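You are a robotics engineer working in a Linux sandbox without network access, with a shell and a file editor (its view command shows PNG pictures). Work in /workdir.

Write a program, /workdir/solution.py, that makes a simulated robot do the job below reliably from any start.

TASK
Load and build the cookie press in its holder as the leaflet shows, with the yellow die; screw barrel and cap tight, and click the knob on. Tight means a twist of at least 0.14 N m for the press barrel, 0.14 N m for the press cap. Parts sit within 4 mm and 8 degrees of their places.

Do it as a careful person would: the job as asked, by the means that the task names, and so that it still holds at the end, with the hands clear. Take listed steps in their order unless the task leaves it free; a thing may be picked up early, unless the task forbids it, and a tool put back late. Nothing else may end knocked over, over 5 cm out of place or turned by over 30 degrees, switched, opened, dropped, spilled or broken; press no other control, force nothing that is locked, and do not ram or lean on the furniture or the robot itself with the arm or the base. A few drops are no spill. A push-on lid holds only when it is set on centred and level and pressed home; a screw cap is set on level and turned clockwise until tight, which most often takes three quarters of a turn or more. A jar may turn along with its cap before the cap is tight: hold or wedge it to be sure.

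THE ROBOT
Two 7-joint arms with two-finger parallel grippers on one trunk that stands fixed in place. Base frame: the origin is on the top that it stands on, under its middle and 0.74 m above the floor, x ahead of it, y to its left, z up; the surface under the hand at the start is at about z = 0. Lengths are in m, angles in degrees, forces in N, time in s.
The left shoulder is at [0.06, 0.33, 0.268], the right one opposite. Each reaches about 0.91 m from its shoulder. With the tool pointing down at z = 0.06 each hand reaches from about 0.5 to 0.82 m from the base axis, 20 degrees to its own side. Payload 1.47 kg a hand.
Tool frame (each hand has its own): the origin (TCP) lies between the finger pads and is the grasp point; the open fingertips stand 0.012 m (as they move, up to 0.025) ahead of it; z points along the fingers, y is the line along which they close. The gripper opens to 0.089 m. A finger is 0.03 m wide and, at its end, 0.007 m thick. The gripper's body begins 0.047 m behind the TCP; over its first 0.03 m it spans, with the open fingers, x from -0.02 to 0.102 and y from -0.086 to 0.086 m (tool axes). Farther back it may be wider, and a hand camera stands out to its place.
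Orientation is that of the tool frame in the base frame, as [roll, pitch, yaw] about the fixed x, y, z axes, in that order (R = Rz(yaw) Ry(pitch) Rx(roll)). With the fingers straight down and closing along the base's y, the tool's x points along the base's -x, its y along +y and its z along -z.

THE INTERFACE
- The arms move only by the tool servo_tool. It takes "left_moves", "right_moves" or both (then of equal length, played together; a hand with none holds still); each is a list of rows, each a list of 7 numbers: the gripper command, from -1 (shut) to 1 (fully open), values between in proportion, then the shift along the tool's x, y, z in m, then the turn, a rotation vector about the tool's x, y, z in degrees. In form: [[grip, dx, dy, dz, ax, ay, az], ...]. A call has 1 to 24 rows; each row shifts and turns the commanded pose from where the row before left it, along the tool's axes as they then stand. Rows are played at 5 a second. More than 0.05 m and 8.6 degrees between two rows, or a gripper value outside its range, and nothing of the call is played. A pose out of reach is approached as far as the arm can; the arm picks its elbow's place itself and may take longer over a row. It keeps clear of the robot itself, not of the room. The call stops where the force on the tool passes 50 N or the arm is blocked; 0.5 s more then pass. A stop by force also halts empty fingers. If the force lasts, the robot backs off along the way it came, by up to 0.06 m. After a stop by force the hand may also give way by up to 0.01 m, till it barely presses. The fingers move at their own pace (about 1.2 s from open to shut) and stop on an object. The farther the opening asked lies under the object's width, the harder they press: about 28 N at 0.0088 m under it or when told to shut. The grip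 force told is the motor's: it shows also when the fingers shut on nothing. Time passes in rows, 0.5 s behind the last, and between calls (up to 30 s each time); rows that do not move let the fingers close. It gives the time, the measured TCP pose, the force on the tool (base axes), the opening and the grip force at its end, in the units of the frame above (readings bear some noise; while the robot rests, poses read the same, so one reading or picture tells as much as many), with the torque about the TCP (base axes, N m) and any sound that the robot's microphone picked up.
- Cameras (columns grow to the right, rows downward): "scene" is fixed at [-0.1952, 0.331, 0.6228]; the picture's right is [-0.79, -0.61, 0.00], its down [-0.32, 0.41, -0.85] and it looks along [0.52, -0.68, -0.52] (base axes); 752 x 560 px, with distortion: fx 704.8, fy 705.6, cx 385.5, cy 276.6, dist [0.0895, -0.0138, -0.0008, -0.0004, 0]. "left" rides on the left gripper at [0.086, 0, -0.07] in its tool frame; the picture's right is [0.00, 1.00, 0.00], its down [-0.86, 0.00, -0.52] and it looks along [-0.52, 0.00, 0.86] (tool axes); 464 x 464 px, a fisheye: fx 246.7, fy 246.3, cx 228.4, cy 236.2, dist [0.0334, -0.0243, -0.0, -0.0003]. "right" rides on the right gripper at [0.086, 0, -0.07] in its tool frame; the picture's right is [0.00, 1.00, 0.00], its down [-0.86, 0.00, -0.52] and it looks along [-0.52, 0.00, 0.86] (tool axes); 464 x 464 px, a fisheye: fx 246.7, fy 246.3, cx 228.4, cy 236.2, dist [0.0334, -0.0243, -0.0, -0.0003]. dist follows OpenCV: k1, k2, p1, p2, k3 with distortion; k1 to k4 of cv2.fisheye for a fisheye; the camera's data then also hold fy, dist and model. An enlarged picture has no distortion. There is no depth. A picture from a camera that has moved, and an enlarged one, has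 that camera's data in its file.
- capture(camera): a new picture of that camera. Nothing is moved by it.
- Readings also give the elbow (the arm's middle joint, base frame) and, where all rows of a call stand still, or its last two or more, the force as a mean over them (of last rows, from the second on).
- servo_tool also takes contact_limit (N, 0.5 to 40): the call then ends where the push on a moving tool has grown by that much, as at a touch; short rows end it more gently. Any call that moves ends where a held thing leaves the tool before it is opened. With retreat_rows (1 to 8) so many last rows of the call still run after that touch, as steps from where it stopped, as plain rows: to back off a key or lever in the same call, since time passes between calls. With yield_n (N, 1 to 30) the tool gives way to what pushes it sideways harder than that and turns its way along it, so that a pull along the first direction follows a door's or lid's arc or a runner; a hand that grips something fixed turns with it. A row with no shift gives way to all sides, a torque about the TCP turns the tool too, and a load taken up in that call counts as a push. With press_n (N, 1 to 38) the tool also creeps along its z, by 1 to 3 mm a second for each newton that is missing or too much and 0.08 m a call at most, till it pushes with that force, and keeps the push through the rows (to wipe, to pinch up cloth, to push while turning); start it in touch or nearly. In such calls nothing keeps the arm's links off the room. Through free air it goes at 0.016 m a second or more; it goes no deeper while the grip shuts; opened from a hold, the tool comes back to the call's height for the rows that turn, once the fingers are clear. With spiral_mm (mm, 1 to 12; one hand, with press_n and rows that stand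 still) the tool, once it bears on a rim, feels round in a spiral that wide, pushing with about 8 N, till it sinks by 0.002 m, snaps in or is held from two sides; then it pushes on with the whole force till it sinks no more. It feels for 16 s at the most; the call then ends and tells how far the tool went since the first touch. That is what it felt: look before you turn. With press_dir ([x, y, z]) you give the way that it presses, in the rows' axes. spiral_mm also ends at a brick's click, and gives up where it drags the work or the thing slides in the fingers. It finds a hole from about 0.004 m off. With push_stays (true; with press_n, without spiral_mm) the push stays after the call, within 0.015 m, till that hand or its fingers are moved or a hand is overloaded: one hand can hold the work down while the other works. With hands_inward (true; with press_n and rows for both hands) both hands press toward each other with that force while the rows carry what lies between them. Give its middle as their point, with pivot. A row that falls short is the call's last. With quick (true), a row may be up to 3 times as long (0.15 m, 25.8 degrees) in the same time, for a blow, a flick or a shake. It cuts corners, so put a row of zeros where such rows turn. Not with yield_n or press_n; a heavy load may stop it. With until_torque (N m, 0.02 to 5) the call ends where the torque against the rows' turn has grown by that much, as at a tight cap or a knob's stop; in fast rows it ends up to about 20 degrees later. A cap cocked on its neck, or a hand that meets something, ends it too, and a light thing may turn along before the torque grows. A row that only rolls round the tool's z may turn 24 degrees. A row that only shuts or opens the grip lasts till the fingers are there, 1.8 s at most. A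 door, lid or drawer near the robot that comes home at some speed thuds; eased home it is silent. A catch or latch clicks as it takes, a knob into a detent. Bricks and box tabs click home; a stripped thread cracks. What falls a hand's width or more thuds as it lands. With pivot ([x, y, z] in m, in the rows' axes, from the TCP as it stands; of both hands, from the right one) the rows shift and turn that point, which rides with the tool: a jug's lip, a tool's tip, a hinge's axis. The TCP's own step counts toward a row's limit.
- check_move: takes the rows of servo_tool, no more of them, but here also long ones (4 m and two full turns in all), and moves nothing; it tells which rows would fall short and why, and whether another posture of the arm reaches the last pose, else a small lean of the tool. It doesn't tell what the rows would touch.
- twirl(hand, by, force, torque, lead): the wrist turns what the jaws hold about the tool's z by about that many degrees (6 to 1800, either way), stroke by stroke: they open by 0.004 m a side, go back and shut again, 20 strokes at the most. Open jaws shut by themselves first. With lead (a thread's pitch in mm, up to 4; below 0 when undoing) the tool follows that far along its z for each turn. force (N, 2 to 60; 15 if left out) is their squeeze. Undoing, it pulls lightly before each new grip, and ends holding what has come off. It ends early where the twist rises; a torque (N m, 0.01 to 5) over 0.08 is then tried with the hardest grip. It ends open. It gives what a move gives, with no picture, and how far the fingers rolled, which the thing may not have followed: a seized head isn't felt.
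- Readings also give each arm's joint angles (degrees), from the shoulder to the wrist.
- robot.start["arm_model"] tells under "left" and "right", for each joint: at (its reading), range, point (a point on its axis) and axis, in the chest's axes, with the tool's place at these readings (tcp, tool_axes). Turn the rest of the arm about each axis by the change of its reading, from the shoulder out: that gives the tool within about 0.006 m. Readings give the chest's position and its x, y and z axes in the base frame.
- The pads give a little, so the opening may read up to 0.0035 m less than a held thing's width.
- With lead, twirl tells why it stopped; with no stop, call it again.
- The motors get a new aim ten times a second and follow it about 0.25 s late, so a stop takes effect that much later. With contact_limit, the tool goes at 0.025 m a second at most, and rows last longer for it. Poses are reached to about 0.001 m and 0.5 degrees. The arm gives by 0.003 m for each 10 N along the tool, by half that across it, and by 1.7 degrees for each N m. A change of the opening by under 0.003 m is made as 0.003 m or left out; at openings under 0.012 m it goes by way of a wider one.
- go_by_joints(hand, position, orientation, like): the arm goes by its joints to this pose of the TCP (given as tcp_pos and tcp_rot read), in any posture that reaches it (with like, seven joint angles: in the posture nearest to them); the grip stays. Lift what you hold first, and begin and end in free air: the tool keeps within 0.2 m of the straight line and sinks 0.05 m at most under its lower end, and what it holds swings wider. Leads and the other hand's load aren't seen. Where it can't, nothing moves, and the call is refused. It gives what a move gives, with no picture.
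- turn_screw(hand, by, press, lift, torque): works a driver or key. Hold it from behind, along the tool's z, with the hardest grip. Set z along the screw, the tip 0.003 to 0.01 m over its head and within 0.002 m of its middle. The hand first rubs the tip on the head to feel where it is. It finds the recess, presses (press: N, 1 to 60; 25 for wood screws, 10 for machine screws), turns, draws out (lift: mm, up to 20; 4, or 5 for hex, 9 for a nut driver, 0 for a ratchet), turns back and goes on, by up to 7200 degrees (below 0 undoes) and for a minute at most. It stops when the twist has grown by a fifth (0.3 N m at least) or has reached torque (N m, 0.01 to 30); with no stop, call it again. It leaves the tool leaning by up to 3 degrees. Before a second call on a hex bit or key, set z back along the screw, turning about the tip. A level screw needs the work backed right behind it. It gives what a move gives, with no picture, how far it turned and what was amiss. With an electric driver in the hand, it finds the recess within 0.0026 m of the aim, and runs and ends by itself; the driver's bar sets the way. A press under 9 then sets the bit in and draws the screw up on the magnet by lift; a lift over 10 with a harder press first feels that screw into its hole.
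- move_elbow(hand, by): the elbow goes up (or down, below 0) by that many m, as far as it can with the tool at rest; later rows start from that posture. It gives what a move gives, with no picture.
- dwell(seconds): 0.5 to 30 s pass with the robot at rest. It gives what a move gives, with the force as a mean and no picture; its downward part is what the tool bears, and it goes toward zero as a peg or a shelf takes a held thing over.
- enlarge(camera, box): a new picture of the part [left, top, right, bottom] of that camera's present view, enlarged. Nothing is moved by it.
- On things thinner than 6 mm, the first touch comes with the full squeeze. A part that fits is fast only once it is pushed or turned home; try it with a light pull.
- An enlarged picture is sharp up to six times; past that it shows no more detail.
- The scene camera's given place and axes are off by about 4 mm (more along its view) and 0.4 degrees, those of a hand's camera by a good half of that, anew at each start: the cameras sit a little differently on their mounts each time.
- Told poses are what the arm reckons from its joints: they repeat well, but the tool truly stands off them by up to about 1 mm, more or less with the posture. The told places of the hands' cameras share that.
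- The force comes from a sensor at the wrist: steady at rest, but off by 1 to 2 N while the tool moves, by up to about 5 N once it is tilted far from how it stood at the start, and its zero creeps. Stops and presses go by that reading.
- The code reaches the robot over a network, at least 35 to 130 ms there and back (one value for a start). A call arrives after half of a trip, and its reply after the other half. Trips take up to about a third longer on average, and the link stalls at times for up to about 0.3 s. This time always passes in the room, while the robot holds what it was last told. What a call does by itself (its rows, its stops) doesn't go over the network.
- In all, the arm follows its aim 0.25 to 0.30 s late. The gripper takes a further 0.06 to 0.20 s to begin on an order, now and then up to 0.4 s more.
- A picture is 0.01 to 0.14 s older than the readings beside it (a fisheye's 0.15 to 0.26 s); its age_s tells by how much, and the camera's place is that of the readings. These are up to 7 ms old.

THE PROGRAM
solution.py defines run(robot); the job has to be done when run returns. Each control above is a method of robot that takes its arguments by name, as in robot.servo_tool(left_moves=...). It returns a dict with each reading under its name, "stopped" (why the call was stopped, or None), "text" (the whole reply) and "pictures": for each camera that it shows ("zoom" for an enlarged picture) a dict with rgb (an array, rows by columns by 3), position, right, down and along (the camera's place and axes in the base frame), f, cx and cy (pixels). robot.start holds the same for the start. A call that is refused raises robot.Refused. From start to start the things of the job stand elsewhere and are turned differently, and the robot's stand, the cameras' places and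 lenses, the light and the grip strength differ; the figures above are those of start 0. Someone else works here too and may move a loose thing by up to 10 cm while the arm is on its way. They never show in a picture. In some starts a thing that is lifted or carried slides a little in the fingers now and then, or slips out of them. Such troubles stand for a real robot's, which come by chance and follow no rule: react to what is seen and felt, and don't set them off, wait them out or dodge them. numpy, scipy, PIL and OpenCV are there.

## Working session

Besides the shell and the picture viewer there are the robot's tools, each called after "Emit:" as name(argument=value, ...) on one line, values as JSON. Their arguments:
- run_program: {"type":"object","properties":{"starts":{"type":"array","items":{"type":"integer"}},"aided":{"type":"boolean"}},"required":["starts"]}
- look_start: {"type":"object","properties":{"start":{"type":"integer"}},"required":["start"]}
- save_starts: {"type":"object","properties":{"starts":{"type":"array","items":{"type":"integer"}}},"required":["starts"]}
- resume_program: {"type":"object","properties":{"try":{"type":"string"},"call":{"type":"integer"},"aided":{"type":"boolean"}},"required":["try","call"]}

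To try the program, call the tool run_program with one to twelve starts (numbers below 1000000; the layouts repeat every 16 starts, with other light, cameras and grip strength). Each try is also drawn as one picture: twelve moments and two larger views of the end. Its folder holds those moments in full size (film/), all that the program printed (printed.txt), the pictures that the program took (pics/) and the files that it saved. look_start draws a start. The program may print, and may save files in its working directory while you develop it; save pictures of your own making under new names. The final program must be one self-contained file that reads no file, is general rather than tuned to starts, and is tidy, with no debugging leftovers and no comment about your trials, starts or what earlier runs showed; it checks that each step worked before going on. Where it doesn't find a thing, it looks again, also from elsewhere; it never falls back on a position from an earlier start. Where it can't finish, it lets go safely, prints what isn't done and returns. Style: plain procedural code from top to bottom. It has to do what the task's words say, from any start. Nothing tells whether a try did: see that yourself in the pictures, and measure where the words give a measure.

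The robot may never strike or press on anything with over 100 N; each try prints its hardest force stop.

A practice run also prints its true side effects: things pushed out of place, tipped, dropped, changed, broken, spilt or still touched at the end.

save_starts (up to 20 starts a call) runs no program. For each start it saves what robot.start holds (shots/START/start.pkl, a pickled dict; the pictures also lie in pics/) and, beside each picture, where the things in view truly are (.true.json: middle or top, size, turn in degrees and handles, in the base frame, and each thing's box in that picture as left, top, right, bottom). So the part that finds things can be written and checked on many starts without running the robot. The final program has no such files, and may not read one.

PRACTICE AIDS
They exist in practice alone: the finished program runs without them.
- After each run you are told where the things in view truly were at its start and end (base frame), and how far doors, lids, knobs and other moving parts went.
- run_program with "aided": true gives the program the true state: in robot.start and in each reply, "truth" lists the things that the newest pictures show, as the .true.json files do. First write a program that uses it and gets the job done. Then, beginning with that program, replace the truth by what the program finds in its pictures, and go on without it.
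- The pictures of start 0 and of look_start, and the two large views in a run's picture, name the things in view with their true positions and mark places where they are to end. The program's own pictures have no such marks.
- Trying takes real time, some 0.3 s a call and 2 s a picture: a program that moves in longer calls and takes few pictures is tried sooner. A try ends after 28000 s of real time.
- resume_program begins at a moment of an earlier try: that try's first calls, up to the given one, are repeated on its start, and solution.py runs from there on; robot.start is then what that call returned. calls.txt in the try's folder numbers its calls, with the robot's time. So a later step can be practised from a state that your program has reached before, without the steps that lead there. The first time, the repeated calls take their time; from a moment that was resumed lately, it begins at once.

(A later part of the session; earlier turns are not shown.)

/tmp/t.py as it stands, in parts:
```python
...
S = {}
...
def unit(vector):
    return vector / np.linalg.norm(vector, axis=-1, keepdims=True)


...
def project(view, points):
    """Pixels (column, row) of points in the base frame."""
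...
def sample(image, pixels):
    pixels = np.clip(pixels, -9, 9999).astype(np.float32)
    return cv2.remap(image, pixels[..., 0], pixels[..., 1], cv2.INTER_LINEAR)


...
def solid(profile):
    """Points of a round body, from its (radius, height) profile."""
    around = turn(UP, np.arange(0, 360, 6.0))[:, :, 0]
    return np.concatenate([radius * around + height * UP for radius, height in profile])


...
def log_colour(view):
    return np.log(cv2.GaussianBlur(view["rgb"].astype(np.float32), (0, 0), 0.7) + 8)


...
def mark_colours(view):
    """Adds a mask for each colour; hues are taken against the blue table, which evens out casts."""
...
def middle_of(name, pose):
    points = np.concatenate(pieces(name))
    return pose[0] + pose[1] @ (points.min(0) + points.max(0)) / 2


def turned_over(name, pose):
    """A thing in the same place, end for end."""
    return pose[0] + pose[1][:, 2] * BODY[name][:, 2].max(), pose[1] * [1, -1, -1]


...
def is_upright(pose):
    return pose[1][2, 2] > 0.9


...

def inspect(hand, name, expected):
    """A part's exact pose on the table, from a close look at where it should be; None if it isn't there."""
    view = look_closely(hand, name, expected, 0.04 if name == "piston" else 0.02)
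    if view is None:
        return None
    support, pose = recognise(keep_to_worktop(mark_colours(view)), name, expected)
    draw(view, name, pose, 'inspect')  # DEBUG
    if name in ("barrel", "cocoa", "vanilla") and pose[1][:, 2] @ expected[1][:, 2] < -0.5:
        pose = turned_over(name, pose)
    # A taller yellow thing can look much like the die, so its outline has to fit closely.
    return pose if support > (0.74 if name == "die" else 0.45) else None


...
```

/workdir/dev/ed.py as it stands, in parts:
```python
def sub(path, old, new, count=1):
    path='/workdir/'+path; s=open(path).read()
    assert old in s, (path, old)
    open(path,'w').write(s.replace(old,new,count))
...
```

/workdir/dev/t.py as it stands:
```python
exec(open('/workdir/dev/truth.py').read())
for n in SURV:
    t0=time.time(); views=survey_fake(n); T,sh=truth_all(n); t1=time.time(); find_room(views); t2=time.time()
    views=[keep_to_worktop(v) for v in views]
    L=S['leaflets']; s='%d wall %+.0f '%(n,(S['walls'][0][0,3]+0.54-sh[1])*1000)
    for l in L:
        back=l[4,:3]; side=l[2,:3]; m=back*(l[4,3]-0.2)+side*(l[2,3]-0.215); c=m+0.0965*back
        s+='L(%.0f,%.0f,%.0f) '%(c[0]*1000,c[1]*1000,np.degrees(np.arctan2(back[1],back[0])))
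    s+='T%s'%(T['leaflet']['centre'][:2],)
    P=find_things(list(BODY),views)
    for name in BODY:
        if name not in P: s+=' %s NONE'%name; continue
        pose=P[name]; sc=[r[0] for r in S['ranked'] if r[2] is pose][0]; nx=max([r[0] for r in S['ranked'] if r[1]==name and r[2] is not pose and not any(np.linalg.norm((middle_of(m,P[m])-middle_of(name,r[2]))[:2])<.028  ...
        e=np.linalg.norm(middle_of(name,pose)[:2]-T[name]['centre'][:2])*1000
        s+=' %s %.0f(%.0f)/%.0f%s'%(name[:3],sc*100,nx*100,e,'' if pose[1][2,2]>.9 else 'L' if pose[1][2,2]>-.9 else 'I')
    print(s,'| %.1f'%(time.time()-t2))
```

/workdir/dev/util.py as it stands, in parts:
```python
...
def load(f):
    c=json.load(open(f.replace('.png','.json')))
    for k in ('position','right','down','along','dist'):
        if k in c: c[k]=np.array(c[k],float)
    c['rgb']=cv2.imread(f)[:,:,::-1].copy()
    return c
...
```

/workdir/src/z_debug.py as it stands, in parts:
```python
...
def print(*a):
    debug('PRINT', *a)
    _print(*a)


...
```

```bash
cd /workdir && cat src/g_plan.py; cat dev/t29.py; cat dev/t28.py
```

```text
# ---------------------------------------------------------------- what stands on the table

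# The parts in the leaflet's order. For each: its width in the jaws, the opening to ask for, the stretch of
# its axis that the pads may cover, and how high up on it the fingertips are when it is taken for fitting.
GRIP = {"ring": (0.054, 0.0, (0.003, 0.021), 0.0115), "die": (0.0408, 0.0, (0.001, 0.007), 0.003),
        "barrel": (0.0452, 0.0, (0.034, 0.054), 0.055), "cocoa": (0.034, 0.032, (0.003, 0.025), 0.017),
        "vanilla": (0.034, 0.032, (0.003, 0.025), 0.017), "piston": (0.010, 0.0, (0.035, 0.06), 0.05),
        "cap": (0.054, 0.0, (0.002, 0.015), 0.002), "knob": (0.0315, 0.0, (0.010, 0.020), 0.005)}
# The height of each part's underside in the finished press.
SEAT = {"ring": 0.012, "die": 0.016, "barrel": 0.025, "cocoa": 0.024, "vanilla": 0.052, "piston": 0.080,
        "cap": 0.103, "knob": 0.141}
HOVER = 0.105
JAW_PLAY = 0.016
DRAG = 0.04


def part_balls(name, pose):
    """A part as balls along its axis."""
    balls = []
    for points in pieces(name):
        radius, low, high = np.linalg.norm(points[:, :2], axis=1).max(), points[:, 2].min(), points[:, 2].max()
        count = int((high - low) / 0.02) + 1
        step = (high - low) / count
        heights = low + step * (np.arange(count) + 0.5)
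        balls += [(*(pose[0] + pose[1][:, 2] * z), np.hypot(radius, step / 2)) for z in heights]
    return np.array(balls)


def part_posts(name, pose):
    """A part as upright cylinders (x, y, radius, height)."""
    if abs(pose[1][2, 2]) > 0.9:
        return [(*pose[0][:2], np.linalg.norm(points[:, :2], axis=1).max(), (points @ pose[1][2]).max() + pose[0][2])
                for points in pieces(name)]
    return [(x, y, radius, z + radius) for x, y, z, radius in part_balls(name, pose)]


def seated(name, hand="right"):
    """A part's pose in the finished press, as a hand reckons it."""
    x, y, yaw = S["holder"][hand]
    return np.array([x, y, SEAT[name]]), turn(UP, yaw + 30)


def press_posts():
    """The holder and what has been built in it."""
    x, y, yaw = S["holder"]["right"]
    plate = [(*([x, y] + turn(UP, yaw)[:2, :2] @ [a, b]), 0.03, 0.014) for a in (-0.02, 0.02) for b in (-0.03, 0.03)]
    return plate + [(x, y, 0.04, 0.021)] + [post for name in S["built"] for post in part_posts(name, seated(name))]


def loose_posts(without=None):
    names = [name for name in S["things"] if name != without]
    return S["clutter"] + [post for name in names for post in part_posts(name, S["things"][name])]


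def all_posts(without=None):
    return (press_posts() if S["holder"] else []) + loose_posts(without)


def find_clutter(views):
    """Covers with posts whatever else stands on the worktop."""
    known = gap_to_posts(GRID.reshape(-1, 1, 3), np.zeros(1), all_posts()).reshape(GRID.shape[:2]) < 0.012
    other = ndimage.binary_opening((votes(views, "table") + votes(views, "dark") < 0.4) & ~known, iterations=2)
    depth = ndimage.distance_transform_edt(ndimage.binary_fill_holes(other)) * CELL
    posts = []
    while depth.max() > 0.005:
        cell = np.unravel_index(np.argmax(depth), depth.shape)
        posts.append((*GRID[cell][:2], depth[cell] + 0.003, 0.032))
        depth[np.linalg.norm(GRID - GRID[cell], axis=2) < depth[cell] + 0.005] = 0
    return posts


# ---------------------------------------------------------------- planning

def resting_arm(hand):
    """The other arm as it will stand while this hand works."""
    return S["helper"] if S["helper"] is not None else berth(OTHER[hand], PARKED[OTHER[hand]])


def ways_down(hand, p, R, width, posts, rises=(0, 0.05, HOVER), swivels=SWIVELS, up=UP):
    """The ways to tool poses from above, best first: [(merit, index of the pose, posture on top)]."""
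    p, up = np.broadcast_to(p, (len(R), 3)), np.broadcast_to(up, (len(R), 3))
    index, q = postures(hand, p + rises[0] * up, R, swivels)
    room = np.full(len(q), 0.012)
    for rise in rises:
        if not len(q):
            return []
        q, sound = inverse(hand, p[index] + rise * up[index], R[index], q)
        room = np.minimum(room, clearance(hand, q, hand_balls(width), posts, resting_arm(hand)))
        sound &= room > 0
        index, q, room = index[sound], q[sound], room[sound]
    merit = room - 4e-5 * np.abs(q[:, 2]) - 4e-6 * np.abs(q - posture(hand)).sum(1)
    shunned = np.reshape(S["shunned"][hand], (-1, 7))
    return [(merit[k], index[k], q[k]) for k in np.argsort(-merit)
            if np.all(np.nanmax(np.abs(shunned - q[k]), axis=1) > 12)]


def heading(vector):
    return np.degrees(np.arctan2(vector[1], vector[0]))


def is_upright(pose):
    return pose[1][2, 2] > 0.9


def grasp_yaws(name, pose):
    """The tool's yaws at which the jaws close squarely on a part."""
    if abs(pose[1][2, 2]) < 0.9:
        return heading(pose[1][:, 2]) + np.array([0.0, 180.0])
    return heading(pose[1][:, 0]) + np.arange(0.0, 360, 60 if name == "ring" else 15)


def grasp_point(name, pose, R, tilt, lowest, bite):
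    """How deep the pads can cover a part, up to bite, and the TCP's place for it. The fingertips keep above
    the height lowest, also when the part is set down again after a tilt about the jaws' line."""
    width, _, stretch, _ = GRIP[name]
    tip, middle = tip_reach(width), np.mean(stretch)
    axis = (np.linspace(*stretch, 7)[:, None] - middle) * (R.T @ pose[1][:, 2])
    across, along = np.arange(-0.012, 0.0125, 0.002), np.arange(-0.03, -0.005, 0.0005)
    shifts = np.stack(np.meshgrid(across, [0.0], along), -1).reshape(-1, 3)
    on_pad = axis - shifts[:, None]
    depth = np.minimum(0.015 - np.abs(on_pad[..., 0]), tip - on_pad[..., 2])
    cover = np.clip(depth, 0, bite).mean(1) - 0.01 * np.linalg.norm(shifts - [0, 0, 2 * bite - tip], axis=1)
    for swing in (np.eye(3), turn(-R[:, 1], tilt)):
        origin, axes = on_table(name, pose[0], swing @ pose[1])
        up = (swing @ R)[2]
        cover[origin[2] + middle * axes[2, 2] + shifts @ up + tip * up[2] - 0.015 * abs(up[0]) < lowest] = -1
    return cover.max(), pose[0] + middle * pose[1][:, 2] + R @ shifts[np.argmax(cover)]


def plan_grasps(name, pose, grasps, hands, jaw_play=JAW_PLAY, slanting=False):
    """The ways to take a part by grasps (merit, p, R, tilt to come), best first. The hand comes straight
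    down, or slanting along its fingers."""
    plans = []
    width, posts = GRIP[name][0] + jaw_play, all_posts(without=name)
    for hand in hands if grasps else ():
        merits, p, R, tilts = (np.array(column) for column in zip(*grasps))
        up = -R[:, :, 2] if slanting else np.tile(UP, (len(R), 1))
        ways = ways_down(hand, p, R, width, posts, up=up)
        tops = [way[2] for way in ways]
        rooms = clearance(hand, tops, hand_balls(FULL_OPENING), posts, resting_arm(hand)) if ways else []
        for (merit, k, q), room in zip(ways, rooms):
            plans.append({"merit": merit + merits[k] + 0.003 * (hand == S["active"]), "hand": hand, "q": q, "up": up[k],
                          "width": width, "looking": FULL_OPENING if room > 0 else width, "tilt": tilts[k],
                          "hold": (R[k].T @ (pose[0] - p[k]), R[k].T @ pose[1])})
    return sorted(plans, key=lambda plan: -plan["merit"])


def plan_fitting_grasps(name, pose, hands):
    """The ways to take an upright part from straight above, as it is held for fitting."""
    p = pose[0] + (GRIP[name][3] + tip_reach(GRIP[name][0])) * UP
    grasps = [(0.0, p, tool_axes(yaw), 0.0) for yaw in grasp_yaws(name, pose)]
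    return plan_grasps(name, pose, grasps, hands) if is_upright(pose) else []


def plan_moving_grasps(name, pose, righting=False, slanting=False, cramped=False, lowest=0.002):
    """The ways to take a part so as to set it down elsewhere; when righting, a quarter turn nearer to upright.

    Where it is cramped, the jaws are barely open, take it with their very tips and may lie almost level.
    """
    grasps, most = [], 68 if cramped else 61
    for yaw in grasp_yaws(name, pose):
        slant = np.degrees(np.arctan2(pose[1][:, 2] @ turn(UP, yaw)[:, 0], pose[1][2, 2]))
        either_way = name in ("cocoa", "vanilla") or abs(slant) > 135
        for tilt in (0.0,) if not righting else (90.0, -90.0) if either_way else (-slant,):
            for lean in np.arange(-67.5, 61, 7.5):
                R = tool_axes(yaw, lean)
                cover, p = grasp_point(name, pose, R, tilt, lowest, 0.002 if cramped else 0.005)
                if max(abs(lean), abs(lean + tilt)) < most and cover > 0.0007:
                    grasps.append((2 * cover - 2e-4 * max(abs(lean), abs(lean + tilt)), p, R, tilt))
    return plan_grasps(name, pose, grasps, HANDS, 0.007 if cramped else JAW_PLAY, slanting)


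def free_spots(name):
    """Places with room round them, well away from the walls and the arms' feet, best first."""
    cells = GRID[::5, ::5][S["worktop"][::5, ::5]]
    points = cells[:, None]
    room = np.minimum(gap_to_posts(points, np.zeros(1), all_posts(name)), gap_to_room(points, np.zeros(1)) - 0.04)
    for foot in [S["arm"][hand]["foot"] for hand in HANDS] + [np.zeros(3)]:
        room = np.minimum(room, np.linalg.norm(cells - foot, axis=1) - 0.13)
    away = np.linalg.norm(cells[:, :2] - S["holder"]["right"][:2], axis=1)
    merit = np.where((room > 0.04) & (cells[:, 0] > 0.12), np.minimum(room, 0.07) - 0.05 * away, -1)
    spots = []
    while merit.max() > -1 and len(spots) < 14:
        spots.append(cells[np.argmax(merit)])
        merit[np.linalg.norm(cells - spots[-1], axis=1) < 0.045] = -1
    return spots


def settled(name, R):
    """The attitude in which a part that was set down with these axes comes to rest."""
    if abs(R[2, 2]) < 0.9:
        return turn(UP, heading(R[:, 2]) + 90) @ turn([1, 0, 0], LYING_TILT.get(name, 90.0))
    upright = R[2, 2] > 0 or name in ("cocoa", "vanilla")
    return turn(UP, heading(R[:, 0])) @ turn([1, 0, 0], 0.0 if upright else 180.0)


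def ways_to_set_down(hand, name, hold, lean, suits):
    """Yields ways to set a held part on a free spot with the tool at this lean: upright in a pose that
    suits, or else so that it can be righted from there."""
    R = np.array([tool_axes(yaw, lean) for yaw in np.arange(0.0, 360, 20)])
    for spot in free_spots(name):
        p = np.array([on_table(name, spot, axes @ hold[1])[0] for axes in R]) - R @ hold[0]
        ways = {k: q for _, k, q in reversed(ways_down(hand, p, R, GRIP[name][0] + JAW_PLAY, all_posts(without=name)))}
        for k in sorted(ways, key=lambda k: np.abs(ways[k] - posture(hand)) @ [1, 1, 1, 1, 1, 1, 0.4]):
            pose = on_table(name, spot, settled(name, R[k] @ hold[1]))
            if suits(pose) if is_upright(pose) else plan_moving_grasps(name, pose, righting=True):
                yield {"q": ways[k], "p": p[k], "R": R[k], "pose": pose}
                break
            if is_upright(pose):
                break


def feet():
    return [(*foot[:2], 0.07, 0.3) for foot in [S["arm"][hand]["foot"] for hand in HANDS] + [np.zeros(3)]]


def perch(name):
    """How much higher than on the table a part's top may be, if it lies on the holder or leans on the press."""
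    near = np.linalg.norm(middle_of(name, S["things"][name])[:2] - S["holder"]["right"][:2]) < 0.06
    return near * (0.028 if name == "die" else 0.014)


def plan_drag(name):
    """A way to draw a part toward open table with the shut fingertips on its top: (hand, posture, p, R, shift)."""
    pose, posts = S["things"][name], all_posts(without=name)
    balls, body = part_balls(name, pose), BODY[name] @ pose[1].T + pose[0]
    shifts = DRAG * turn(UP, np.arange(0.0, 360, 15))[:, :, 0]
    room, radii = 0.0, balls[:, 3]
    for share in (0.5, 1, 1.5):
        moved = balls[:, :3] + share * shifts[:, None]
        room += np.minimum(gap_to_posts(moved, radii, posts + feet()), gap_to_room(moved, radii)).clip(-1, 0.04)
    shift = shifts[np.argmax(room - 0.1 * np.linalg.norm(body.mean(0) + shifts - seated(name)[0], axis=1))]
    leans = np.repeat([0.0, 20, -20, -40, -60, -75], 24)
    R = np.array([tool_axes(15.0 * k, lean) for k, lean in enumerate(leans)])
    tips = tip_reach(0.0) * R[:, :, 2] + 0.015 * np.sign(leans)[:, None] * R[:, :, 0]
    p = np.r_[body.mean(0)[:2], body[:, 2].max() + perch(name)] - tips
    plans = []
    for hand in HANDS:
        starts, middles, ends = (ways_down(hand, p + share * shift, R, 0.0, posts, (0, 0.04, 0.08), up=-R[:, :, 2])
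                                 for share in (0, 0.5, 1))
        clear = {way[1] for way in middles} & {way[1] for way in ends}
        plans += [(merit - 2e-4 * abs(leans[k] - 5), hand, q, p[k], R[k], shift)
                  for merit, k, q in starts if k in clear]
    return max(plans, key=lambda plan: plan[0])[1:] if plans else None


def lean_of(R):
    return np.degrees(np.arctan2(-R[2, 0], -R[2, 2]))


def plan_staging(name, suits):
    """A grasp and a set-down that bring a part nearer to standing upright in a pose that suits.

    Where there is no room to right it, it is only moved, at need in a cramped grasp that keeps above its neighbours.
    """
    pose = S["things"][name]
    manners = [{"righting": True}, {}, {"slanting": True}, {"cramped": True}, {"cramped": True, "slanting": True},
               {"cramped": True, "lowest": 0.017}]
    for manner in manners[1:] if is_upright(pose) else manners:
        tried = set()
        for plan in plan_moving_grasps(name, pose, **manner):
            lean = lean_of(pose[1] @ plan["hold"][1].T) + plan["tilt"]
            if (plan["hand"], round(lean)) not in tried:
                tried.add((plan["hand"], round(lean)))
                if any(ways_to_set_down(plan["hand"], name, plan["hold"], lean, suits)):
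                    return dict(plan, lean=lean)
    return None
exec(open('/workdir/dev/t22.py').read().split("if __name__=='__main__'")[0])
import glob
CASES=[('054_start325','cocoa',270,700,(0.308,-0.261,0.014)),('054_start330','piston',880,1300,(0.082,-0.019,0.012))]
ims=[]
for run,name,a,b,at in CASES:
    ck=sorted(glob.glob(f'/workdir/runs/{run}/s*_{name}.pkl'),key=lambda f:int(f.split('/s')[-1].split('_')[0]))[1].split('/')[-1]
    fs=pics(run,a,b); out=''
    for k in range(0,min(len(fs),48),8):
        views = replay(run, ck, fs[k:k+8]); S['looks']=1+k//8
        read_table(views)
        out+=' | '+' '.join('%.2f e%.0f u%.0f'%(s,np.linalg.norm(middle_of(name,p)[:2]-at[:2])*1000,p[1][2,2]) for s,p in candidates(name,views) if s>0.2)
        if k==0:
          for v in views:
            c = project(v, np.array(at)).astype(int)
            x = v['rgb'][:, :, ::-1].copy(); y = np.dstack([v['table'] * 200, v[COLOUR[name]] * 255, v[COLOUR[name]] * 255 + (1 - v['clear']) * 100]).clip(0, 255).astype(np.uint8)
            ims.append(np.vstack([cv2.resize(cv2.getRectSubPix(z, (80, 80), tuple(map(float, c))), (150, 150), interpolation=cv2.INTER_NEAREST) for z in (x, y)]))
          i,j=np.round((np.array(at[:2])-GRID[0,0,:2])/CELL).astype(int); g=np.nan_to_num(votes(views,COLOUR[name]))[i-37:i+38,j-37:j+38]
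          ims.append(np.vstack([cv2.resize(np.dstack([z*255]*3).astype(np.uint8),(150,150),interpolation=cv2.INTER_NEAREST) for z in (g,g>0.4)]))
    print(run,out,flush=True)
tile(ims, 9, 'v/a.png')
exec(open('/workdir/dev/t22.py').read().split("if __name__=='__main__'")[0])
CASES=[('049_start324','s102_die.pkl',104,420,'die',(0.343,-0.226,0.028)),('048_start322','s657_piston.pkl',700,1100,'piston',(0.282,-0.264,0.018))]
for run,ck,a,b,name,at in CASES:
    fs=pics(run,a,b)
    for k in range(0,24,8):
        views = replay(run, ck, fs[k:k+8])
        x,y,yaw=S['holder']['right']
        S['plate'] = np.all(np.abs((GRID - [x,y,0]) @ turn(UP,yaw)[:, :2]) < [0.046, 0.056], axis=2); S['looks']=4; S['shunned']={h:[] for h in HANDS}
        S['things'].pop(name,None)
        read_table(views)
        if name=='die':
          for n in ('cocoa','vanilla','knob','barrel','cap','piston'):
            print('    false',n,[round(s,2) for s,p in candidates(n,views) if np.linalg.norm(p[0][:2]-[x,y])<0.07])
        pose=S['things'][name]
        f=fitting_plans(name,pose); p=plan_staging(name,anywhere); d=plan_drag(name)
        print(run,np.round(middle_of(name,pose)*1000),'fit',bool(f),'stage',p and (p['hand'],round(p['merit']*1000),round(p['lean']),p['tilt'],p['width']),'drag',d and (d[0],np.round(d[2],3),round(lean_of(d[3])),np.round(d[4],3)), len(S['clutter']))
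```

```bash
cd /workdir && ls runs/054_start328/*cap*.pkl | head -30; ls runs/*/d*_inspect_cap.pkl | wc -l; ls runs/*/d*_inspect_ring.pkl | wc -l; ls runs/*/d*_inspect_knob.pkl | wc -l; grep -n "inspect cap\|truth inspect cap\|pick cap\|PRINT" runs/054_start328/log.txt | sed -n 1,60p | cut -c1-170; grep -l recognise dev/t*.py
```

```text
runs/054_start328/d1004_inspect_cap.pkl
runs/054_start328/d1010_inspect_cap.pkl
runs/054_start328/d1017_inspect_cap.pkl
runs/054_start328/d1023_inspect_cap.pkl
runs/054_start328/d1029_inspect_cap.pkl
runs/054_start328/d1035_inspect_cap.pkl
runs/054_start328/d1041_inspect_cap.pkl
runs/054_start328/d1047_inspect_cap.pkl
runs/054_start328/d1053_inspect_cap.pkl
runs/054_start328/d1059_inspect_cap.pkl
runs/054_start328/d1065_inspect_cap.pkl
runs/054_start328/d1071_inspect_cap.pkl
runs/054_start328/d1077_inspect_cap.pkl
runs/054_start328/d1084_inspect_cap.pkl
runs/054_start328/d1090_inspect_cap.pkl
runs/054_start328/d1097_inspect_cap.pkl
runs/054_start328/d1104_inspect_cap.pkl
runs/054_start328/d1111_inspect_cap.pkl
runs/054_start328/d1117_inspect_cap.pkl
runs/054_start328/d1124_inspect_cap.pkl
runs/054_start328/d1131_inspect_cap.pkl
runs/054_start328/d1137_inspect_cap.pkl
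runs/054_start328/d1143_inspect_cap.pkl
runs/054_start328/d1149_inspect_cap.pkl
runs/054_start328/d924_inspect_cap.pkl
runs/054_start328/d972_inspect_cap.pkl
runs/054_start328/d978_inspect_cap.pkl
runs/054_start328/d985_inspect_cap.pkl
runs/054_start328/d991_inspect_cap.pkl
runs/054_start328/d998_inspect_cap.pkl
142
243
149
23:[102] PRINT The die has slipped out
25:[102] PRINT Looking for the die
27:[127] PRINT Looking for the die
29:[153] PRINT Looking for the die
49:[251] PRINT Looking for the die
51:[277] PRINT Looking for the die
58:[308] PRINT Looking for the die
60:[333] PRINT Looking for the die
62:[360] PRINT Looking for the die
89:[468] PRINT The barrel's thread doesn't take; turning it end for end
103:[496] PRINT The barrel has slipped out
105:[496] PRINT Looking for the barrel
118:[544] PRINT The barrel's thread doesn't take; turning it end for end
155:[681] PRINT The cocoa has slipped out
157:[681] PRINT Looking for the cocoa
184:[790] PRINT The piston has slipped out
186:[790] PRINT Looking for the piston
188:[814] PRINT Looking for the piston
205:[860] PRINT The piston has slipped out
206:[860] PRINT Looking for the piston
218:[916] pick cap right lean -0 [145. -73. -49. 170. -47.  80. 108.]
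221:[916] pick cap right lean -15 [145. -49. -37. 164. -35.  76. 166.]
223:[916] pick cap right lean -30 [160. -60. -30. 174. -53.  85. 133.]
224:[924] inspect cap score 0.95 support 0.95 [  30.4 -125.5    8. ] up 1.0
225:[924]    truth inspect cap error [ 1.4 -0.5  0. ] tilt 0 yaw 84.0 
228:[941] PRINT The cap has slipped out
229:[941] PRINT Looking for the cap
231:[966] pick cap left lean -0 [  1.  60.  95. 125. -62.  77. 155.]
232:[972] inspect cap score 0.90 support 0.59 [ 131.8 -106.5    8. ] up 1.0
233:[972] inspect cap score 0.90 support 0.59 [ 131.8 -106.5    8. ] up 1.0
234:[972] inspect cap score 0.90 support 0.66 [ 127.7 -108.8    8. ] up -1.0
235:[972] inspect cap score 0.74 support 0.35 [ 138.4 -105.3   27.2] up 0.0
236:[972] inspect cap score 0.74 support 0.33 [ 130.8 -104.9   27.2] up 0.0
237:[972] inspect cap score 0.73 support 0.30 [ 140.8 -103.    27.2] up 0.0
238:[972] inspect cap score 0.73 support 0.33 [ 133.5 -108.7   27.2] up 0.0
239:[972]    truth inspect cap error [0.7 0.2 0. ] tilt 180 yaw 88.0 
241:[972] pick cap left lean -53 [  59.   15.   -1.  124.   53.   72. -139.]
242:[978] inspect cap score 0.94 support 0.72 [ 125.7 -109.7    8. ] up -1.0
243:[978] inspect cap score 0.94 support 0.84 [ 126.1 -109.5    8. ] up 1.0
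244:[978] inspect cap score 0.94 support 0.72 [ 125.7 -109.7    8. ] up -1.0
245:[978] inspect cap score 0.63 support 0.21 [ 121.3 -117.1   27.2] up 0.0
246:[978] inspect cap score 0.63 support 0.20 [ 121.  -116.6   27.2] up 0.0
247:[978] inspect cap score 0.63 support 0.21 [ 130.7 -119.2   27.2] up 0.0
248:[978] inspect cap score 0.63 support 0.20 [ 130.7 -119.2   27.2] up 0.0
249:[978]    truth inspect cap error [-0.9 -0.5  0. ] tilt 180 yaw 88.0 
250:[978] pick cap left lean -0 [   1.   59.   95.  126.  -62.   76. -145.]
251:[985] inspect cap score 0.92 support 0.53 [ 127.6 -103.9    8. ] up 1.0
252:[985] inspect cap score 0.92 support 0.53 [ 127.6 -103.9    8. ] up 1.0
253:[985] inspect cap score 0.92 support 0.61 [ 127.5 -108.5    8. ] up -1.0
254:[985] inspect cap score 0.73 support 0.34 [ 129.9 -100.1   27.2] up 0.0
255:[985] inspect cap score 0.73 support 0.35 [ 129.4 -104.1   27.2] up 0.0
256:[985] inspect cap score 0.72 support 0.34 [130.7 -98.8  27.2] up 0.0
257:[985] inspect cap score 0.72 support 0.35 [ 129.6 -104.    27.2] up 0.0
258:[985]    truth inspect cap error [0.5 0.5 0. ] tilt 180 yaw 88.0 
260:[985] pick cap left lean -53 [  59.   15.   -1.  124.   53.   72. -139.]
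261:[991] inspect cap score 0.94 support 0.72 [ 125.8 -109.4    8. ] up -1.0
262:[991] inspect cap score 0.94 support 0.85 [ 126.2 -109.3    8. ] up 1.0
263:[991] inspect cap score 0.94 support 0.72 [ 125.8 -109.4    8. ] up -1.0
264:[991] inspect cap score 0.63 support 0.19 [ 116.9 -111.2   27.2] up 0.0
265:[991] inspect cap score 0.63 support 0.22 [ 121.3 -116.2   27.2] up 0.0
dev/t10.py
dev/t8.py
```

```bash
cd /workdir && cat dev/t10.py; cat dev/t22.py; cat src/d_see.py | sed -n 1,131p; python3 - <<'E'
import cv2,numpy as np
ims=[cv2.resize(cv2.imread('/workdir/runs/054_start328/d%s_inspect_cap.jpg'%k),(450,450)) for k in ('924','972','978')]
cv2.imwrite('/workdir/v/a.png',np.hstack(ims))
E
```

```text
import pickle,sys,glob
exec(open('/workdir/dev/util.py').read())
np.set_printoptions(precision=1,suppress=True,linewidth=200)
def debug(*a): print(*a)
f=sys.argv[1]
d=pickle.load(open('/workdir/runs/'+f,'rb')); name=d['name']; S['table']=d['table']
v=mark_colours(dict(d['view'],rgb=d['rgb'],clear=d['clear'].astype(np.float32)))
print(d['truth']); print(d['table'])
c=middle_of(name,d['pose'])
att=resting_attitudes(name)
sup,pose=recognise(v,name,on_table(name,c,att[int(sys.argv[2]) if len(sys.argv)>2 else 0]))
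im=v['rgb'][:,:,::-1].copy(); im[v['clear']==0]=im[v['clear']==0]*0.8+np.array([0,40,0])
for u in outline(v,[b@pose[1].T+pose[0] for b in features(v,name,pose)])[1]: cv2.circle(im,tuple(np.round(u*8).astype(int)),8,(0,255,0),-1,cv2.LINE_AA,3)
m=cv2.cvtColor((v[COLOUR[name]]*255).astype(np.uint8),cv2.COLOR_GRAY2BGR)
tile([im,m],2,'/workdir/v/a.png')
exec(open('/workdir/dev/t14.py').read().split("if __name__")[0].replace("q[0]; S","(q[0] if len(q) else PARKED[h]); S"))
def debug(*a): pass
def pics(run, a, b):
    fs = sorted([f for f in glob.glob(f'/workdir/runs/{run}/pics/*.png') if ('_left' in f or '_right' in f)], key=lambda f: int(f.split('/')[-1].split('_')[0]))
    return [f for f in fs if a < int(f.split('/')[-1].split('_')[0]) <= b]
CASES=[('043_start12','s222_barrel.pkl',170,400,'barrel',(0.497,-0.316,0.022)),('043_start0','s449_cocoa.pkl',410,640,'cocoa',(0.064,-0.019,0.017)),('043_start3','s295_barrel.pkl',250,480,'barrel',(0.004,-0.074,0.022))]
if __name__=='__main__':
  ims=[]
  for run,ck,a,b,name,at in CASES:
    fs=pics(run,a,b); out=''
    for k in range(0,min(len(fs),48),8):
        views = replay(run, ck, fs[k:k+8])
        read_table(views)
        r=[(s,p) for s,n,p in S['ranked'] if n==name]
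        out+=' | '+' '.join('%.2f e%.0f u%.0f'%(s,np.linalg.norm(middle_of(name,p)[:2]-at[:2])*1000,p[1][2,2]) for s,p in r)
        if k==0:
          for v in views:
            c = project(v, np.array(at)).astype(int)
            x = v['rgb'][:, :, ::-1].copy(); y = np.dstack([v['table'] * 200, v[COLOUR[name]] * 255, v[COLOUR[name]] * 255 + (1 - v['clear']) * 100]).clip(0, 255).astype(np.uint8)
            ims.append(np.vstack([cv2.resize(cv2.getRectSubPix(z, (80, 80), tuple(map(float, c))), (170, 170), interpolation=cv2.INTER_NEAREST) for z in (x, y)]))
    print(run,out,flush=True)
  tile(ims, 8, 'v/a.png')

# ---------------------------------------------------------------- pictures

def corrected(picture, offset):
    """A picture's camera data with the mounting error (shift, turn; in its own axes) taken out."""
    axes = np.c_[picture["right"], picture["down"], picture["along"]]
    return dict(picture, eye=picture["position"] + axes @ offset[:3],
                axes=axes @ Rotation.from_rotvec(offset[3:]).as_matrix())


def project(view, points):
    """Pixels (column, row) of points in the base frame."""
    x, y, z = np.moveaxis((points - view["eye"]) @ view["axes"], -1, 0)
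    if view.get("model") == "fisheye":
        radius = np.maximum(np.hypot(x, y), 1e-9)
        angle = np.arctan2(radius, z)
        bent = np.minimum(angle, 1.3) ** 2
        scale = angle * (1 + sum(k * bent ** (i + 1) for i, k in enumerate(view["dist"]))) / radius
    else:
        scale = 1 / np.maximum(z, 1e-3)
    return np.stack([view["cx"] + view["f"] * x * scale, view["cy"] + view.get("fy", view["f"]) * y * scale], -1)


def sample(image, pixels):
    pixels = np.clip(pixels, -9, 9999).astype(np.float32)
    return cv2.remap(image, pixels[..., 0], pixels[..., 1], cv2.INTER_LINEAR)


def sight_lines(view):
    """The lines of sight of every fourth pixel, in the base frame."""
    ticks = np.arange(1.5, len(view["rgb"]), 4)
    x, y = np.meshgrid((ticks - view["cx"]) / view["f"], (ticks - view["cy"]) / view["f"])
    radius = np.hypot(x, y)
    depth = radius / np.tan(radius) if view.get("model") == "fisheye" else np.ones_like(x)
    return unit(np.stack([x, y, depth], -1)) @ view["axes"].T


def unhidden(view, balls):
    """1 where a picture's line of sight passes all the balls, 0 where it doesn't or is black."""
    rays = sight_lines(view)
    away = balls[:, :3] - view["eye"]
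    distance = np.linalg.norm(away, axis=1)
    outside = distance > balls[:, 3] + 0.005
    hit = rays @ away[outside].T > np.sqrt(distance[outside] ** 2 - balls[outside, 3] ** 2)
    clear = ~ndimage.binary_dilation(hit.any(2) | (rays @ view["axes"][:, 2] < np.cos(1.04)))
    return cv2.resize(clear.astype(np.float32), view["rgb"].shape[1::-1], interpolation=cv2.INTER_NEAREST)


def hand_view(hand, picture):
    """A hand camera's picture with its true place, and a mask of what the robot and the press leave clear."""
    view = corrected(picture, S["offset"][hand])
    balls = [robot_balls(h, posture(h), opening(h)) + [0, 0, 0, 0.004] for h in HANDS] + [np.array(MAST)]
    return dict(view, hand=hand, clear=unhidden(view, np.concatenate(balls)))


def wide_view(hand):
    return hand_view(hand, call("capture", camera=hand)["pictures"][hand])


def close_view(hand, point, radius):
    """An enlarged picture of the ball round a point, or None where the camera doesn't see it."""
    p, R = tool_pose(hand)
    view = dict(S["lens"][hand], eye=p + R @ S["lens"][hand]["eye"], axes=R @ S["lens"][hand]["axes"])
    half = radius / np.linalg.norm(point - view["eye"]) * view["f"]
    middle = project(view, point)
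    if np.linalg.norm(middle - [view["cx"], view["cy"]]) > 210:
        return None
    box = np.clip(np.r_[middle - half, middle + half], 0, len(view["rgb"])).astype(int).tolist()
    return hand_view(hand, call("enlarge", camera=hand, box=box)["pictures"]["zoom"])


def learn_lens(hand):
    """A hand camera's lens, with its place and axes in the tool frame."""
    p, R = tool_pose(hand)
    view = corrected(S["robot"].start["pictures"][hand], np.zeros(6))
    return dict(view, eye=R.T @ (view["eye"] - p), axes=R.T @ view["axes"])


def warmth(view):
    """Log of red over blue: low on the blue table, in light and in shade, and higher on every part."""
    levels = np.log(cv2.GaussianBlur(view["rgb"].astype(np.float32), (0, 0), 0.8) + 8)
    return levels[..., 0] - levels[..., 2]


# ---------------------------------------------------------------- the holder

SCREWS = np.array([[x, y, 0.013] for x in (-0.0329, 0.0329) for y in (-0.0438, 0.0438)])


def find_screws(view, holder):
    """Pixels of the holder's screw heads near where they are expected: [(which screw, pixel)]."""
    tone, found = warmth(view), []
    ticks = np.arange(-0.011, 0.011, 0.0002)
    patch = np.stack(np.meshgrid(ticks, ticks, [0.0], indexing="ij"), -1)[:, :, 0]
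    away = np.linalg.norm(patch, axis=2)
    head, collar = away < 0.0035, (away > 0.0045) & (away < 0.006)
    template = (collar / collar.sum() - head / head.sum()).astype(np.float32)[20:-20, 20:-20]
    for k, screw in enumerate(SCREWS @ turn(UP, holder[2]).T + [*holder[:2], 0]):
        score = cv2.filter2D(sample(tone, project(view, screw + patch)), -1, template) * (away < 0.007)
        centre = screw + patch[np.unravel_index(np.argmax(score), score.shape)]
        pixels = project(view, centre + patch)
        levels = sample(tone, pixels)
        wood = np.median(levels[collar])
        grey = (levels < wood - 0.5 * (wood - np.percentile(levels[head], 80))) & (away < 0.0055)
        inside = pixels[collar].min() > 0 and pixels[collar].max() < len(tone)
        if inside and score.max() > 0.4 and 0.85 < grey.sum() * 0.0002 ** 2 / (np.pi * 0.004 ** 2) < 1.12:
            found.append((k, project(view, centre + patch[grey].mean(0))))
    return found


def fit_holder(views, holder, offset=None):
    """The holder's (x, y, yaw) from its screws; with offset, also that mounting error of the camera."""
    seen = [(view, find_screws(view, holder)) for view in views]
    if sum(len(screws) for _, screws in seen) < (2 if offset is None else 8):
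        return None

    def misfit(x):
        screws = SCREWS @ turn(UP, x[2]).T + [*x[:2], 0]
        errors = [] if offset is None else [x[3:6] * 60, x[6:] * 30]
        for view, found in seen:
            view = view if offset is None else corrected(view, x[3:])
            errors += [(project(view, screws[k]) - pixel) * np.linalg.norm(screws[k] - view["eye"]) / view["f"] * 1000
                       for k, pixel in found]
        return np.concatenate(errors)

    guess = np.r_[holder, [] if offset is None else offset]
    fit = least_squares(misfit, guess, x_scale=np.r_[0.001, 0.001, 1, np.full(len(guess) - 3, 0.001)],
                        loss="soft_l1", f_scale=0.2)
    debug('holder fit', [len(s) for _, s in seen], np.round(fit.x * np.r_[1000, 1000, 1, np.full(len(guess) - 3, 1000)], 2), 'rms', np.std(fit.fun).round(3))  # DEBUG
    return fit.x if np.median(np.abs(fit.fun)) < 0.5 else None
```

View /workdir/v/a.png

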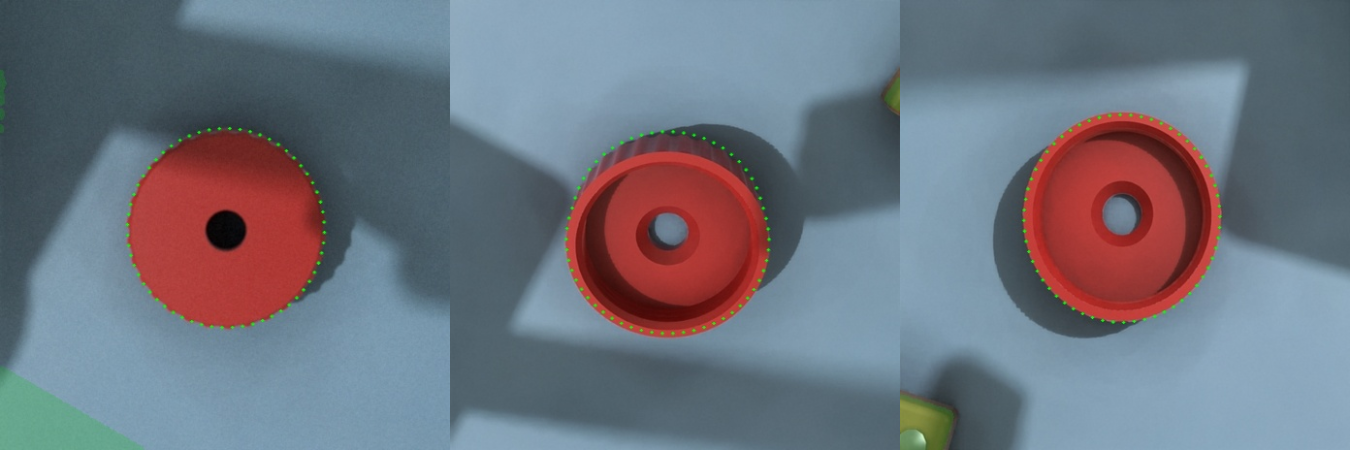

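```bash
cd /workdir && cat > dev/t30.py <<'E'
import pickle,glob
from multiprocessing import Pool
def debug(*a): pass
def one(f):
    try: d=pickle.load(open(f,'rb'))
    except Exception: return None
    if 'table' not in d or 'rgb' not in d: return None
    S['table']=d['table']
    v=mark_colours(dict(d['view'],rgb=d['rgb'],clear=d['clear'].astype(np.float32)))
    pose=d['pose']
    if abs(pose[1][2,2])<0.9: return None
    mid=middle_of('cap',pose)
    ring=lambda r: np.median(sample(v['rgb'],project(v,mid+solid([(r,0.008)]))[None]).mean(-1))
    hole=ring(0.002)/ring(0.015)
    lv=np.log(cv2.GaussianBlur(v['rgb'][...,0].astype(np.float32),(0,0),1.5)+12)
    prof=np.array([sample(lv,project(v,mid+solid([(r,0.008)]))[None])[0] for r in np.arange(0.009,0.0245,0.0005)])
    rough=np.median(np.ptp(prof,axis=0)); rough2=np.percentile(np.abs(np.diff(prof,axis=0)).max(0),25)
    t=d['truth']
    return f.split('runs/')[1], round(pose[1][2,2]), (t['tilt'] if t else None), hole, rough, rough2, unit(v['eye']-mid)[2]
with Pool(8) as P: R=[r for r in P.map(one,sorted(glob.glob('/workdir/runs/*/d*_inspect_cap.pkl'))) if r]
print(len(R))
R.sort(key=lambda r:r[5])
for k,r in enumerate(R):
    if k<3 or (r[5]>0.015 and '054_start328/d1' not in r[0]): print('%-42s up %2d tilt %4s hole %.2f rough %.2f %.3f facing %.2f'%r)
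print([round(r[3],2) for r in sorted([r for r in R if r[5]<=0.015],key=lambda r:-r[3])[:10]])
E
cat src/[a-i]_*.py dev/t30.py > /tmp/t.py; python3 /tmp/t.py
```

```text
142
054_start323/d660_inspect_cap.pkl          up  1 tilt    0 hole 0.08 rough 0.01 0.002 facing 0.91
020_start9/d292_inspect_cap.pkl            up  1 tilt    0 hole 0.79 rough 0.01 0.002 facing 0.91
042_start106/d312_inspect_cap.pkl          up  1 tilt None hole 0.02 rough 0.01 0.002 facing 0.92
054_start328/d991_inspect_cap.pkl          up  1 tilt  180 hole 1.37 rough 0.45 0.074 facing 1.00
054_start328/d978_inspect_cap.pkl          up  1 tilt  180 hole 1.39 rough 0.46 0.078 facing 1.00
054_start328/d972_inspect_cap.pkl          up -1 tilt  180 hole 0.78 rough 0.61 0.095 facing 0.92
054_start328/d985_inspect_cap.pkl          up -1 tilt  180 hole 1.07 rough 0.48 0.099 facing 0.92
054_start328/d998_inspect_cap.pkl          up -1 tilt  180 hole 1.07 rough 0.48 0.100 facing 0.92
[np.float64(1.02), np.float64(0.84), np.float64(0.84), np.float64(0.83), np.float64(0.83), np.float64(0.81), np.float64(0.8), np.float64(0.79), np.float64(0.79), np.float64(0.79)]
```

```bash
cd /workdir && python3 - <<'E'
exec(open('/workdir/dev/ed.py').read())
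sub('src/h_hold.py','''def inspect(hand, name, expected):''','''def shows_hollow(view, middle):
    """Whether a cap with its middle here has its hollow side up, whose steps show as rings of shade."""
    circles = middle + solid([(radius, 0.008) for radius in np.arange(0.009, 0.0245, 0.0005)]).reshape(-1, 60, 3)
    return np.percentile(np.ptp(sample(log_colour(view)[..., 0], project(view, circles)), axis=0), 20) > 0.2


def inspect(hand, name, expected):''')
sub('src/h_hold.py','''        pose = turned_over(name, pose)
    # A taller''','''        pose = turned_over(name, pose)
    if name == "cap" and is_upright(pose) and shows_hollow(view, middle_of(name, pose)):
        pose = turned_over(name, pose)
    # A taller''')
E
cat > dev/t30.py <<'E'
import pickle,glob
from multiprocessing import Pool
def debug(*a): pass
def one(f):
    d=pickle.load(open(f,'rb'))
    S['table']=d['table']
    view=dict(d['view'],rgb=d['rgb'],clear=d['clear'].astype(np.float32))
    pose=d['pose']
    if abs(pose[1][2,2])<0.9: return None
    middle=middle_of('cap',pose)
    circles = middle + solid([(radius, 0.008) for radius in np.arange(0.009, 0.0245, 0.0005)]).reshape(-1, 60, 3)
    r=np.percentile(np.ptp(sample(log_colour(view)[..., 0], project(view, circles)), axis=0), 20)
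    t=d['truth']
    return f.split('runs/')[1], round(pose[1][2,2]), (t['tilt'] if t else None), r, shows_hollow(view,middle)
with Pool(8) as P: R=[r for r in P.map(one,sorted(glob.glob('/workdir/runs/*/d*_inspect_cap.pkl'))) if r]
R.sort(key=lambda r:r[3])
print(len(R))
for r in R[105:125]+R[-2:]: print('%-42s up %2d tilt %4s %.3f %s'%r)
E
cat src/[a-i]_*.py dev/t30.py > /tmp/t.py; python3 /tmp/t.py
```

```text
142
040_start15/d099_inspect_cap.pkl           up  1 tilt    0 0.029 False
040_start15/d080_inspect_cap.pkl           up  1 tilt    0 0.029 False
054_start324/d610_inspect_cap.pkl          up  1 tilt    0 0.030 False
042_start108/d336_inspect_cap.pkl          up  1 tilt None 0.031 False
043_start8/d529_inspect_cap.pkl            up  1 tilt    0 0.033 False
045_start204/d360_inspect_cap.pkl          up  1 tilt    0 0.035 False
043_start12/d736_inspect_cap.pkl           up  1 tilt    0 0.047 False
033_start12/d410_inspect_cap.pkl           up  1 tilt    0 0.053 False
054_start328/d1041_inspect_cap.pkl         up  1 tilt  180 0.273 True
054_start328/d1077_inspect_cap.pkl         up  1 tilt  180 0.278 True
054_start328/d991_inspect_cap.pkl          up  1 tilt  180 0.279 True
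054_start328/d1053_inspect_cap.pkl         up  1 tilt  180 0.280 True
054_start328/d1065_inspect_cap.pkl         up  1 tilt  180 0.280 True
054_start328/d1090_inspect_cap.pkl         up  1 tilt  180 0.281 True
054_start328/d1004_inspect_cap.pkl         up  1 tilt  180 0.281 True
054_start328/d978_inspect_cap.pkl          up  1 tilt  180 0.282 True
054_start328/d1104_inspect_cap.pkl         up  1 tilt  180 0.284 True
054_start328/d1017_inspect_cap.pkl         up  1 tilt  180 0.285 True
054_start328/d1029_inspect_cap.pkl         up  1 tilt  180 0.285 True
054_start328/d1117_inspect_cap.pkl         up  1 tilt  180 0.285 True
054_start328/d1124_inspect_cap.pkl         up -1 tilt  180 0.317 True
054_start328/d1149_inspect_cap.pkl         up  1 tilt  180 0.353 True
```

```bash
cd /workdir && grep -n "PRINT\|INJECT\|set down\|things\|dragged\|====" runs/054_start334/log.txt | cut -c1-200 | sed -n 1,70p
```

```text
5:[52] things barrel 342 -91 0; cap 328 -379 1; die 366 -218 1; vanilla 210 -414 1; piston 368 -4 1; cocoa 396 -297 1; ring 191 -167 1; knob 162 -83 1;
6:[52] ==== ring 79.7
16:[90] ==== die 138.4
22:[106] PRINT The die has slipped out
23:[106] ==== die 158.1
24:[106] PRINT Looking for the die
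25:[133] things barrel 342 -91 0; cap 328 -379 1; vanilla 210 -414 1; piston 368 -4 1; cocoa 396 -297 1; knob 162 -83 1; die 365 -218 1;
31:[153] INJECTED DROP die [ 278. -141.  109.] [  4. -10.]
32:[154] PRINT The die has slipped out
33:[154] ==== die 219.5
34:[154] PRINT Looking for the die
35:[180] things barrel 342 -91 0; cap 328 -379 1; vanilla 210 -414 1; piston 368 -4 1; cocoa 396 -297 1; knob 162 -83 1;
36:[180] PRINT Looking for the die
37:[207] things barrel 342 -91 0; cap 328 -379 1; vanilla 210 -414 1; piston 368 -4 1; cocoa 396 -297 1; knob 162 -83 1;
38:[207] PRINT Looking for the die
39:[236] things barrel 342 -91 0; cap 328 -379 1; vanilla 210 -414 1; piston 368 -4 1; cocoa 396 -297 1; knob 162 -83 1;
43:[247] ==== barrel 357.6
54:[268] set down 0.2 l [0.2798, -0.2706, 0.0419] yaw 80.0 F [0.4, -0.4, -0.3] Tz 0.01 w 0.0451 27.2 stopped in row 16 (left hand): the force 
65:[296] INJECTED DROP barrel [ 278. -141.  149.] [ 4. -8.]
66:[297] PRINT The barrel has slipped out
67:[297] ==== barrel 433.1
68:[297] PRINT Looking for the barrel
69:[323] things cap 328 -379 1; vanilla 210 -414 1; piston 368 -4 1; knob 162 -83 1; barrel 368 -276 0; cocoa 401 -305 1;
75:[343] set down 14.5 l [0.2423, -0.2699, 0.0427] yaw 180.0 F [0.5, -0.1, -0.7] Tz 0.01 w 0.0324 1.3 stopped in row 8 (left hand): the force  
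87:[373] PRINT The barrel's thread doesn't take; turning it end for end
89:[382] set down -0.5 l [0.3565, -0.2576, 0.0312] yaw -160.2 F [0.2, -0.6, -0.4] Tz -0.03 w 0.0451 27.0 stopped in row 15 (left hand): the force 
90:[384] ==== barrel 556.0
112:[456] ==== cocoa 675.3
121:[459] ==== cocoa 678.5
186:[489] ==== cocoa 710.8
251:[513] ==== cocoa 732.9
316:[537] ==== cocoa 755.3
381:[561] ==== cocoa 777.1
446:[585] ==== cocoa 799.1
511:[609] ==== cocoa 821.3
576:[633] ==== cocoa 843.9
641:[657] ==== cocoa 866.8
706:[681] ==== cocoa 889.5
771:[705] ==== cocoa 912.7
836:[729] ==== cocoa 936.1
901:[753] ==== cocoa 959.5
966:[777] ==== cocoa 983.3
1031:[801] ==== cocoa 1006.4
1096:[831] PRINT Not fitted: cocoa, vanilla, piston, cap, knob
```

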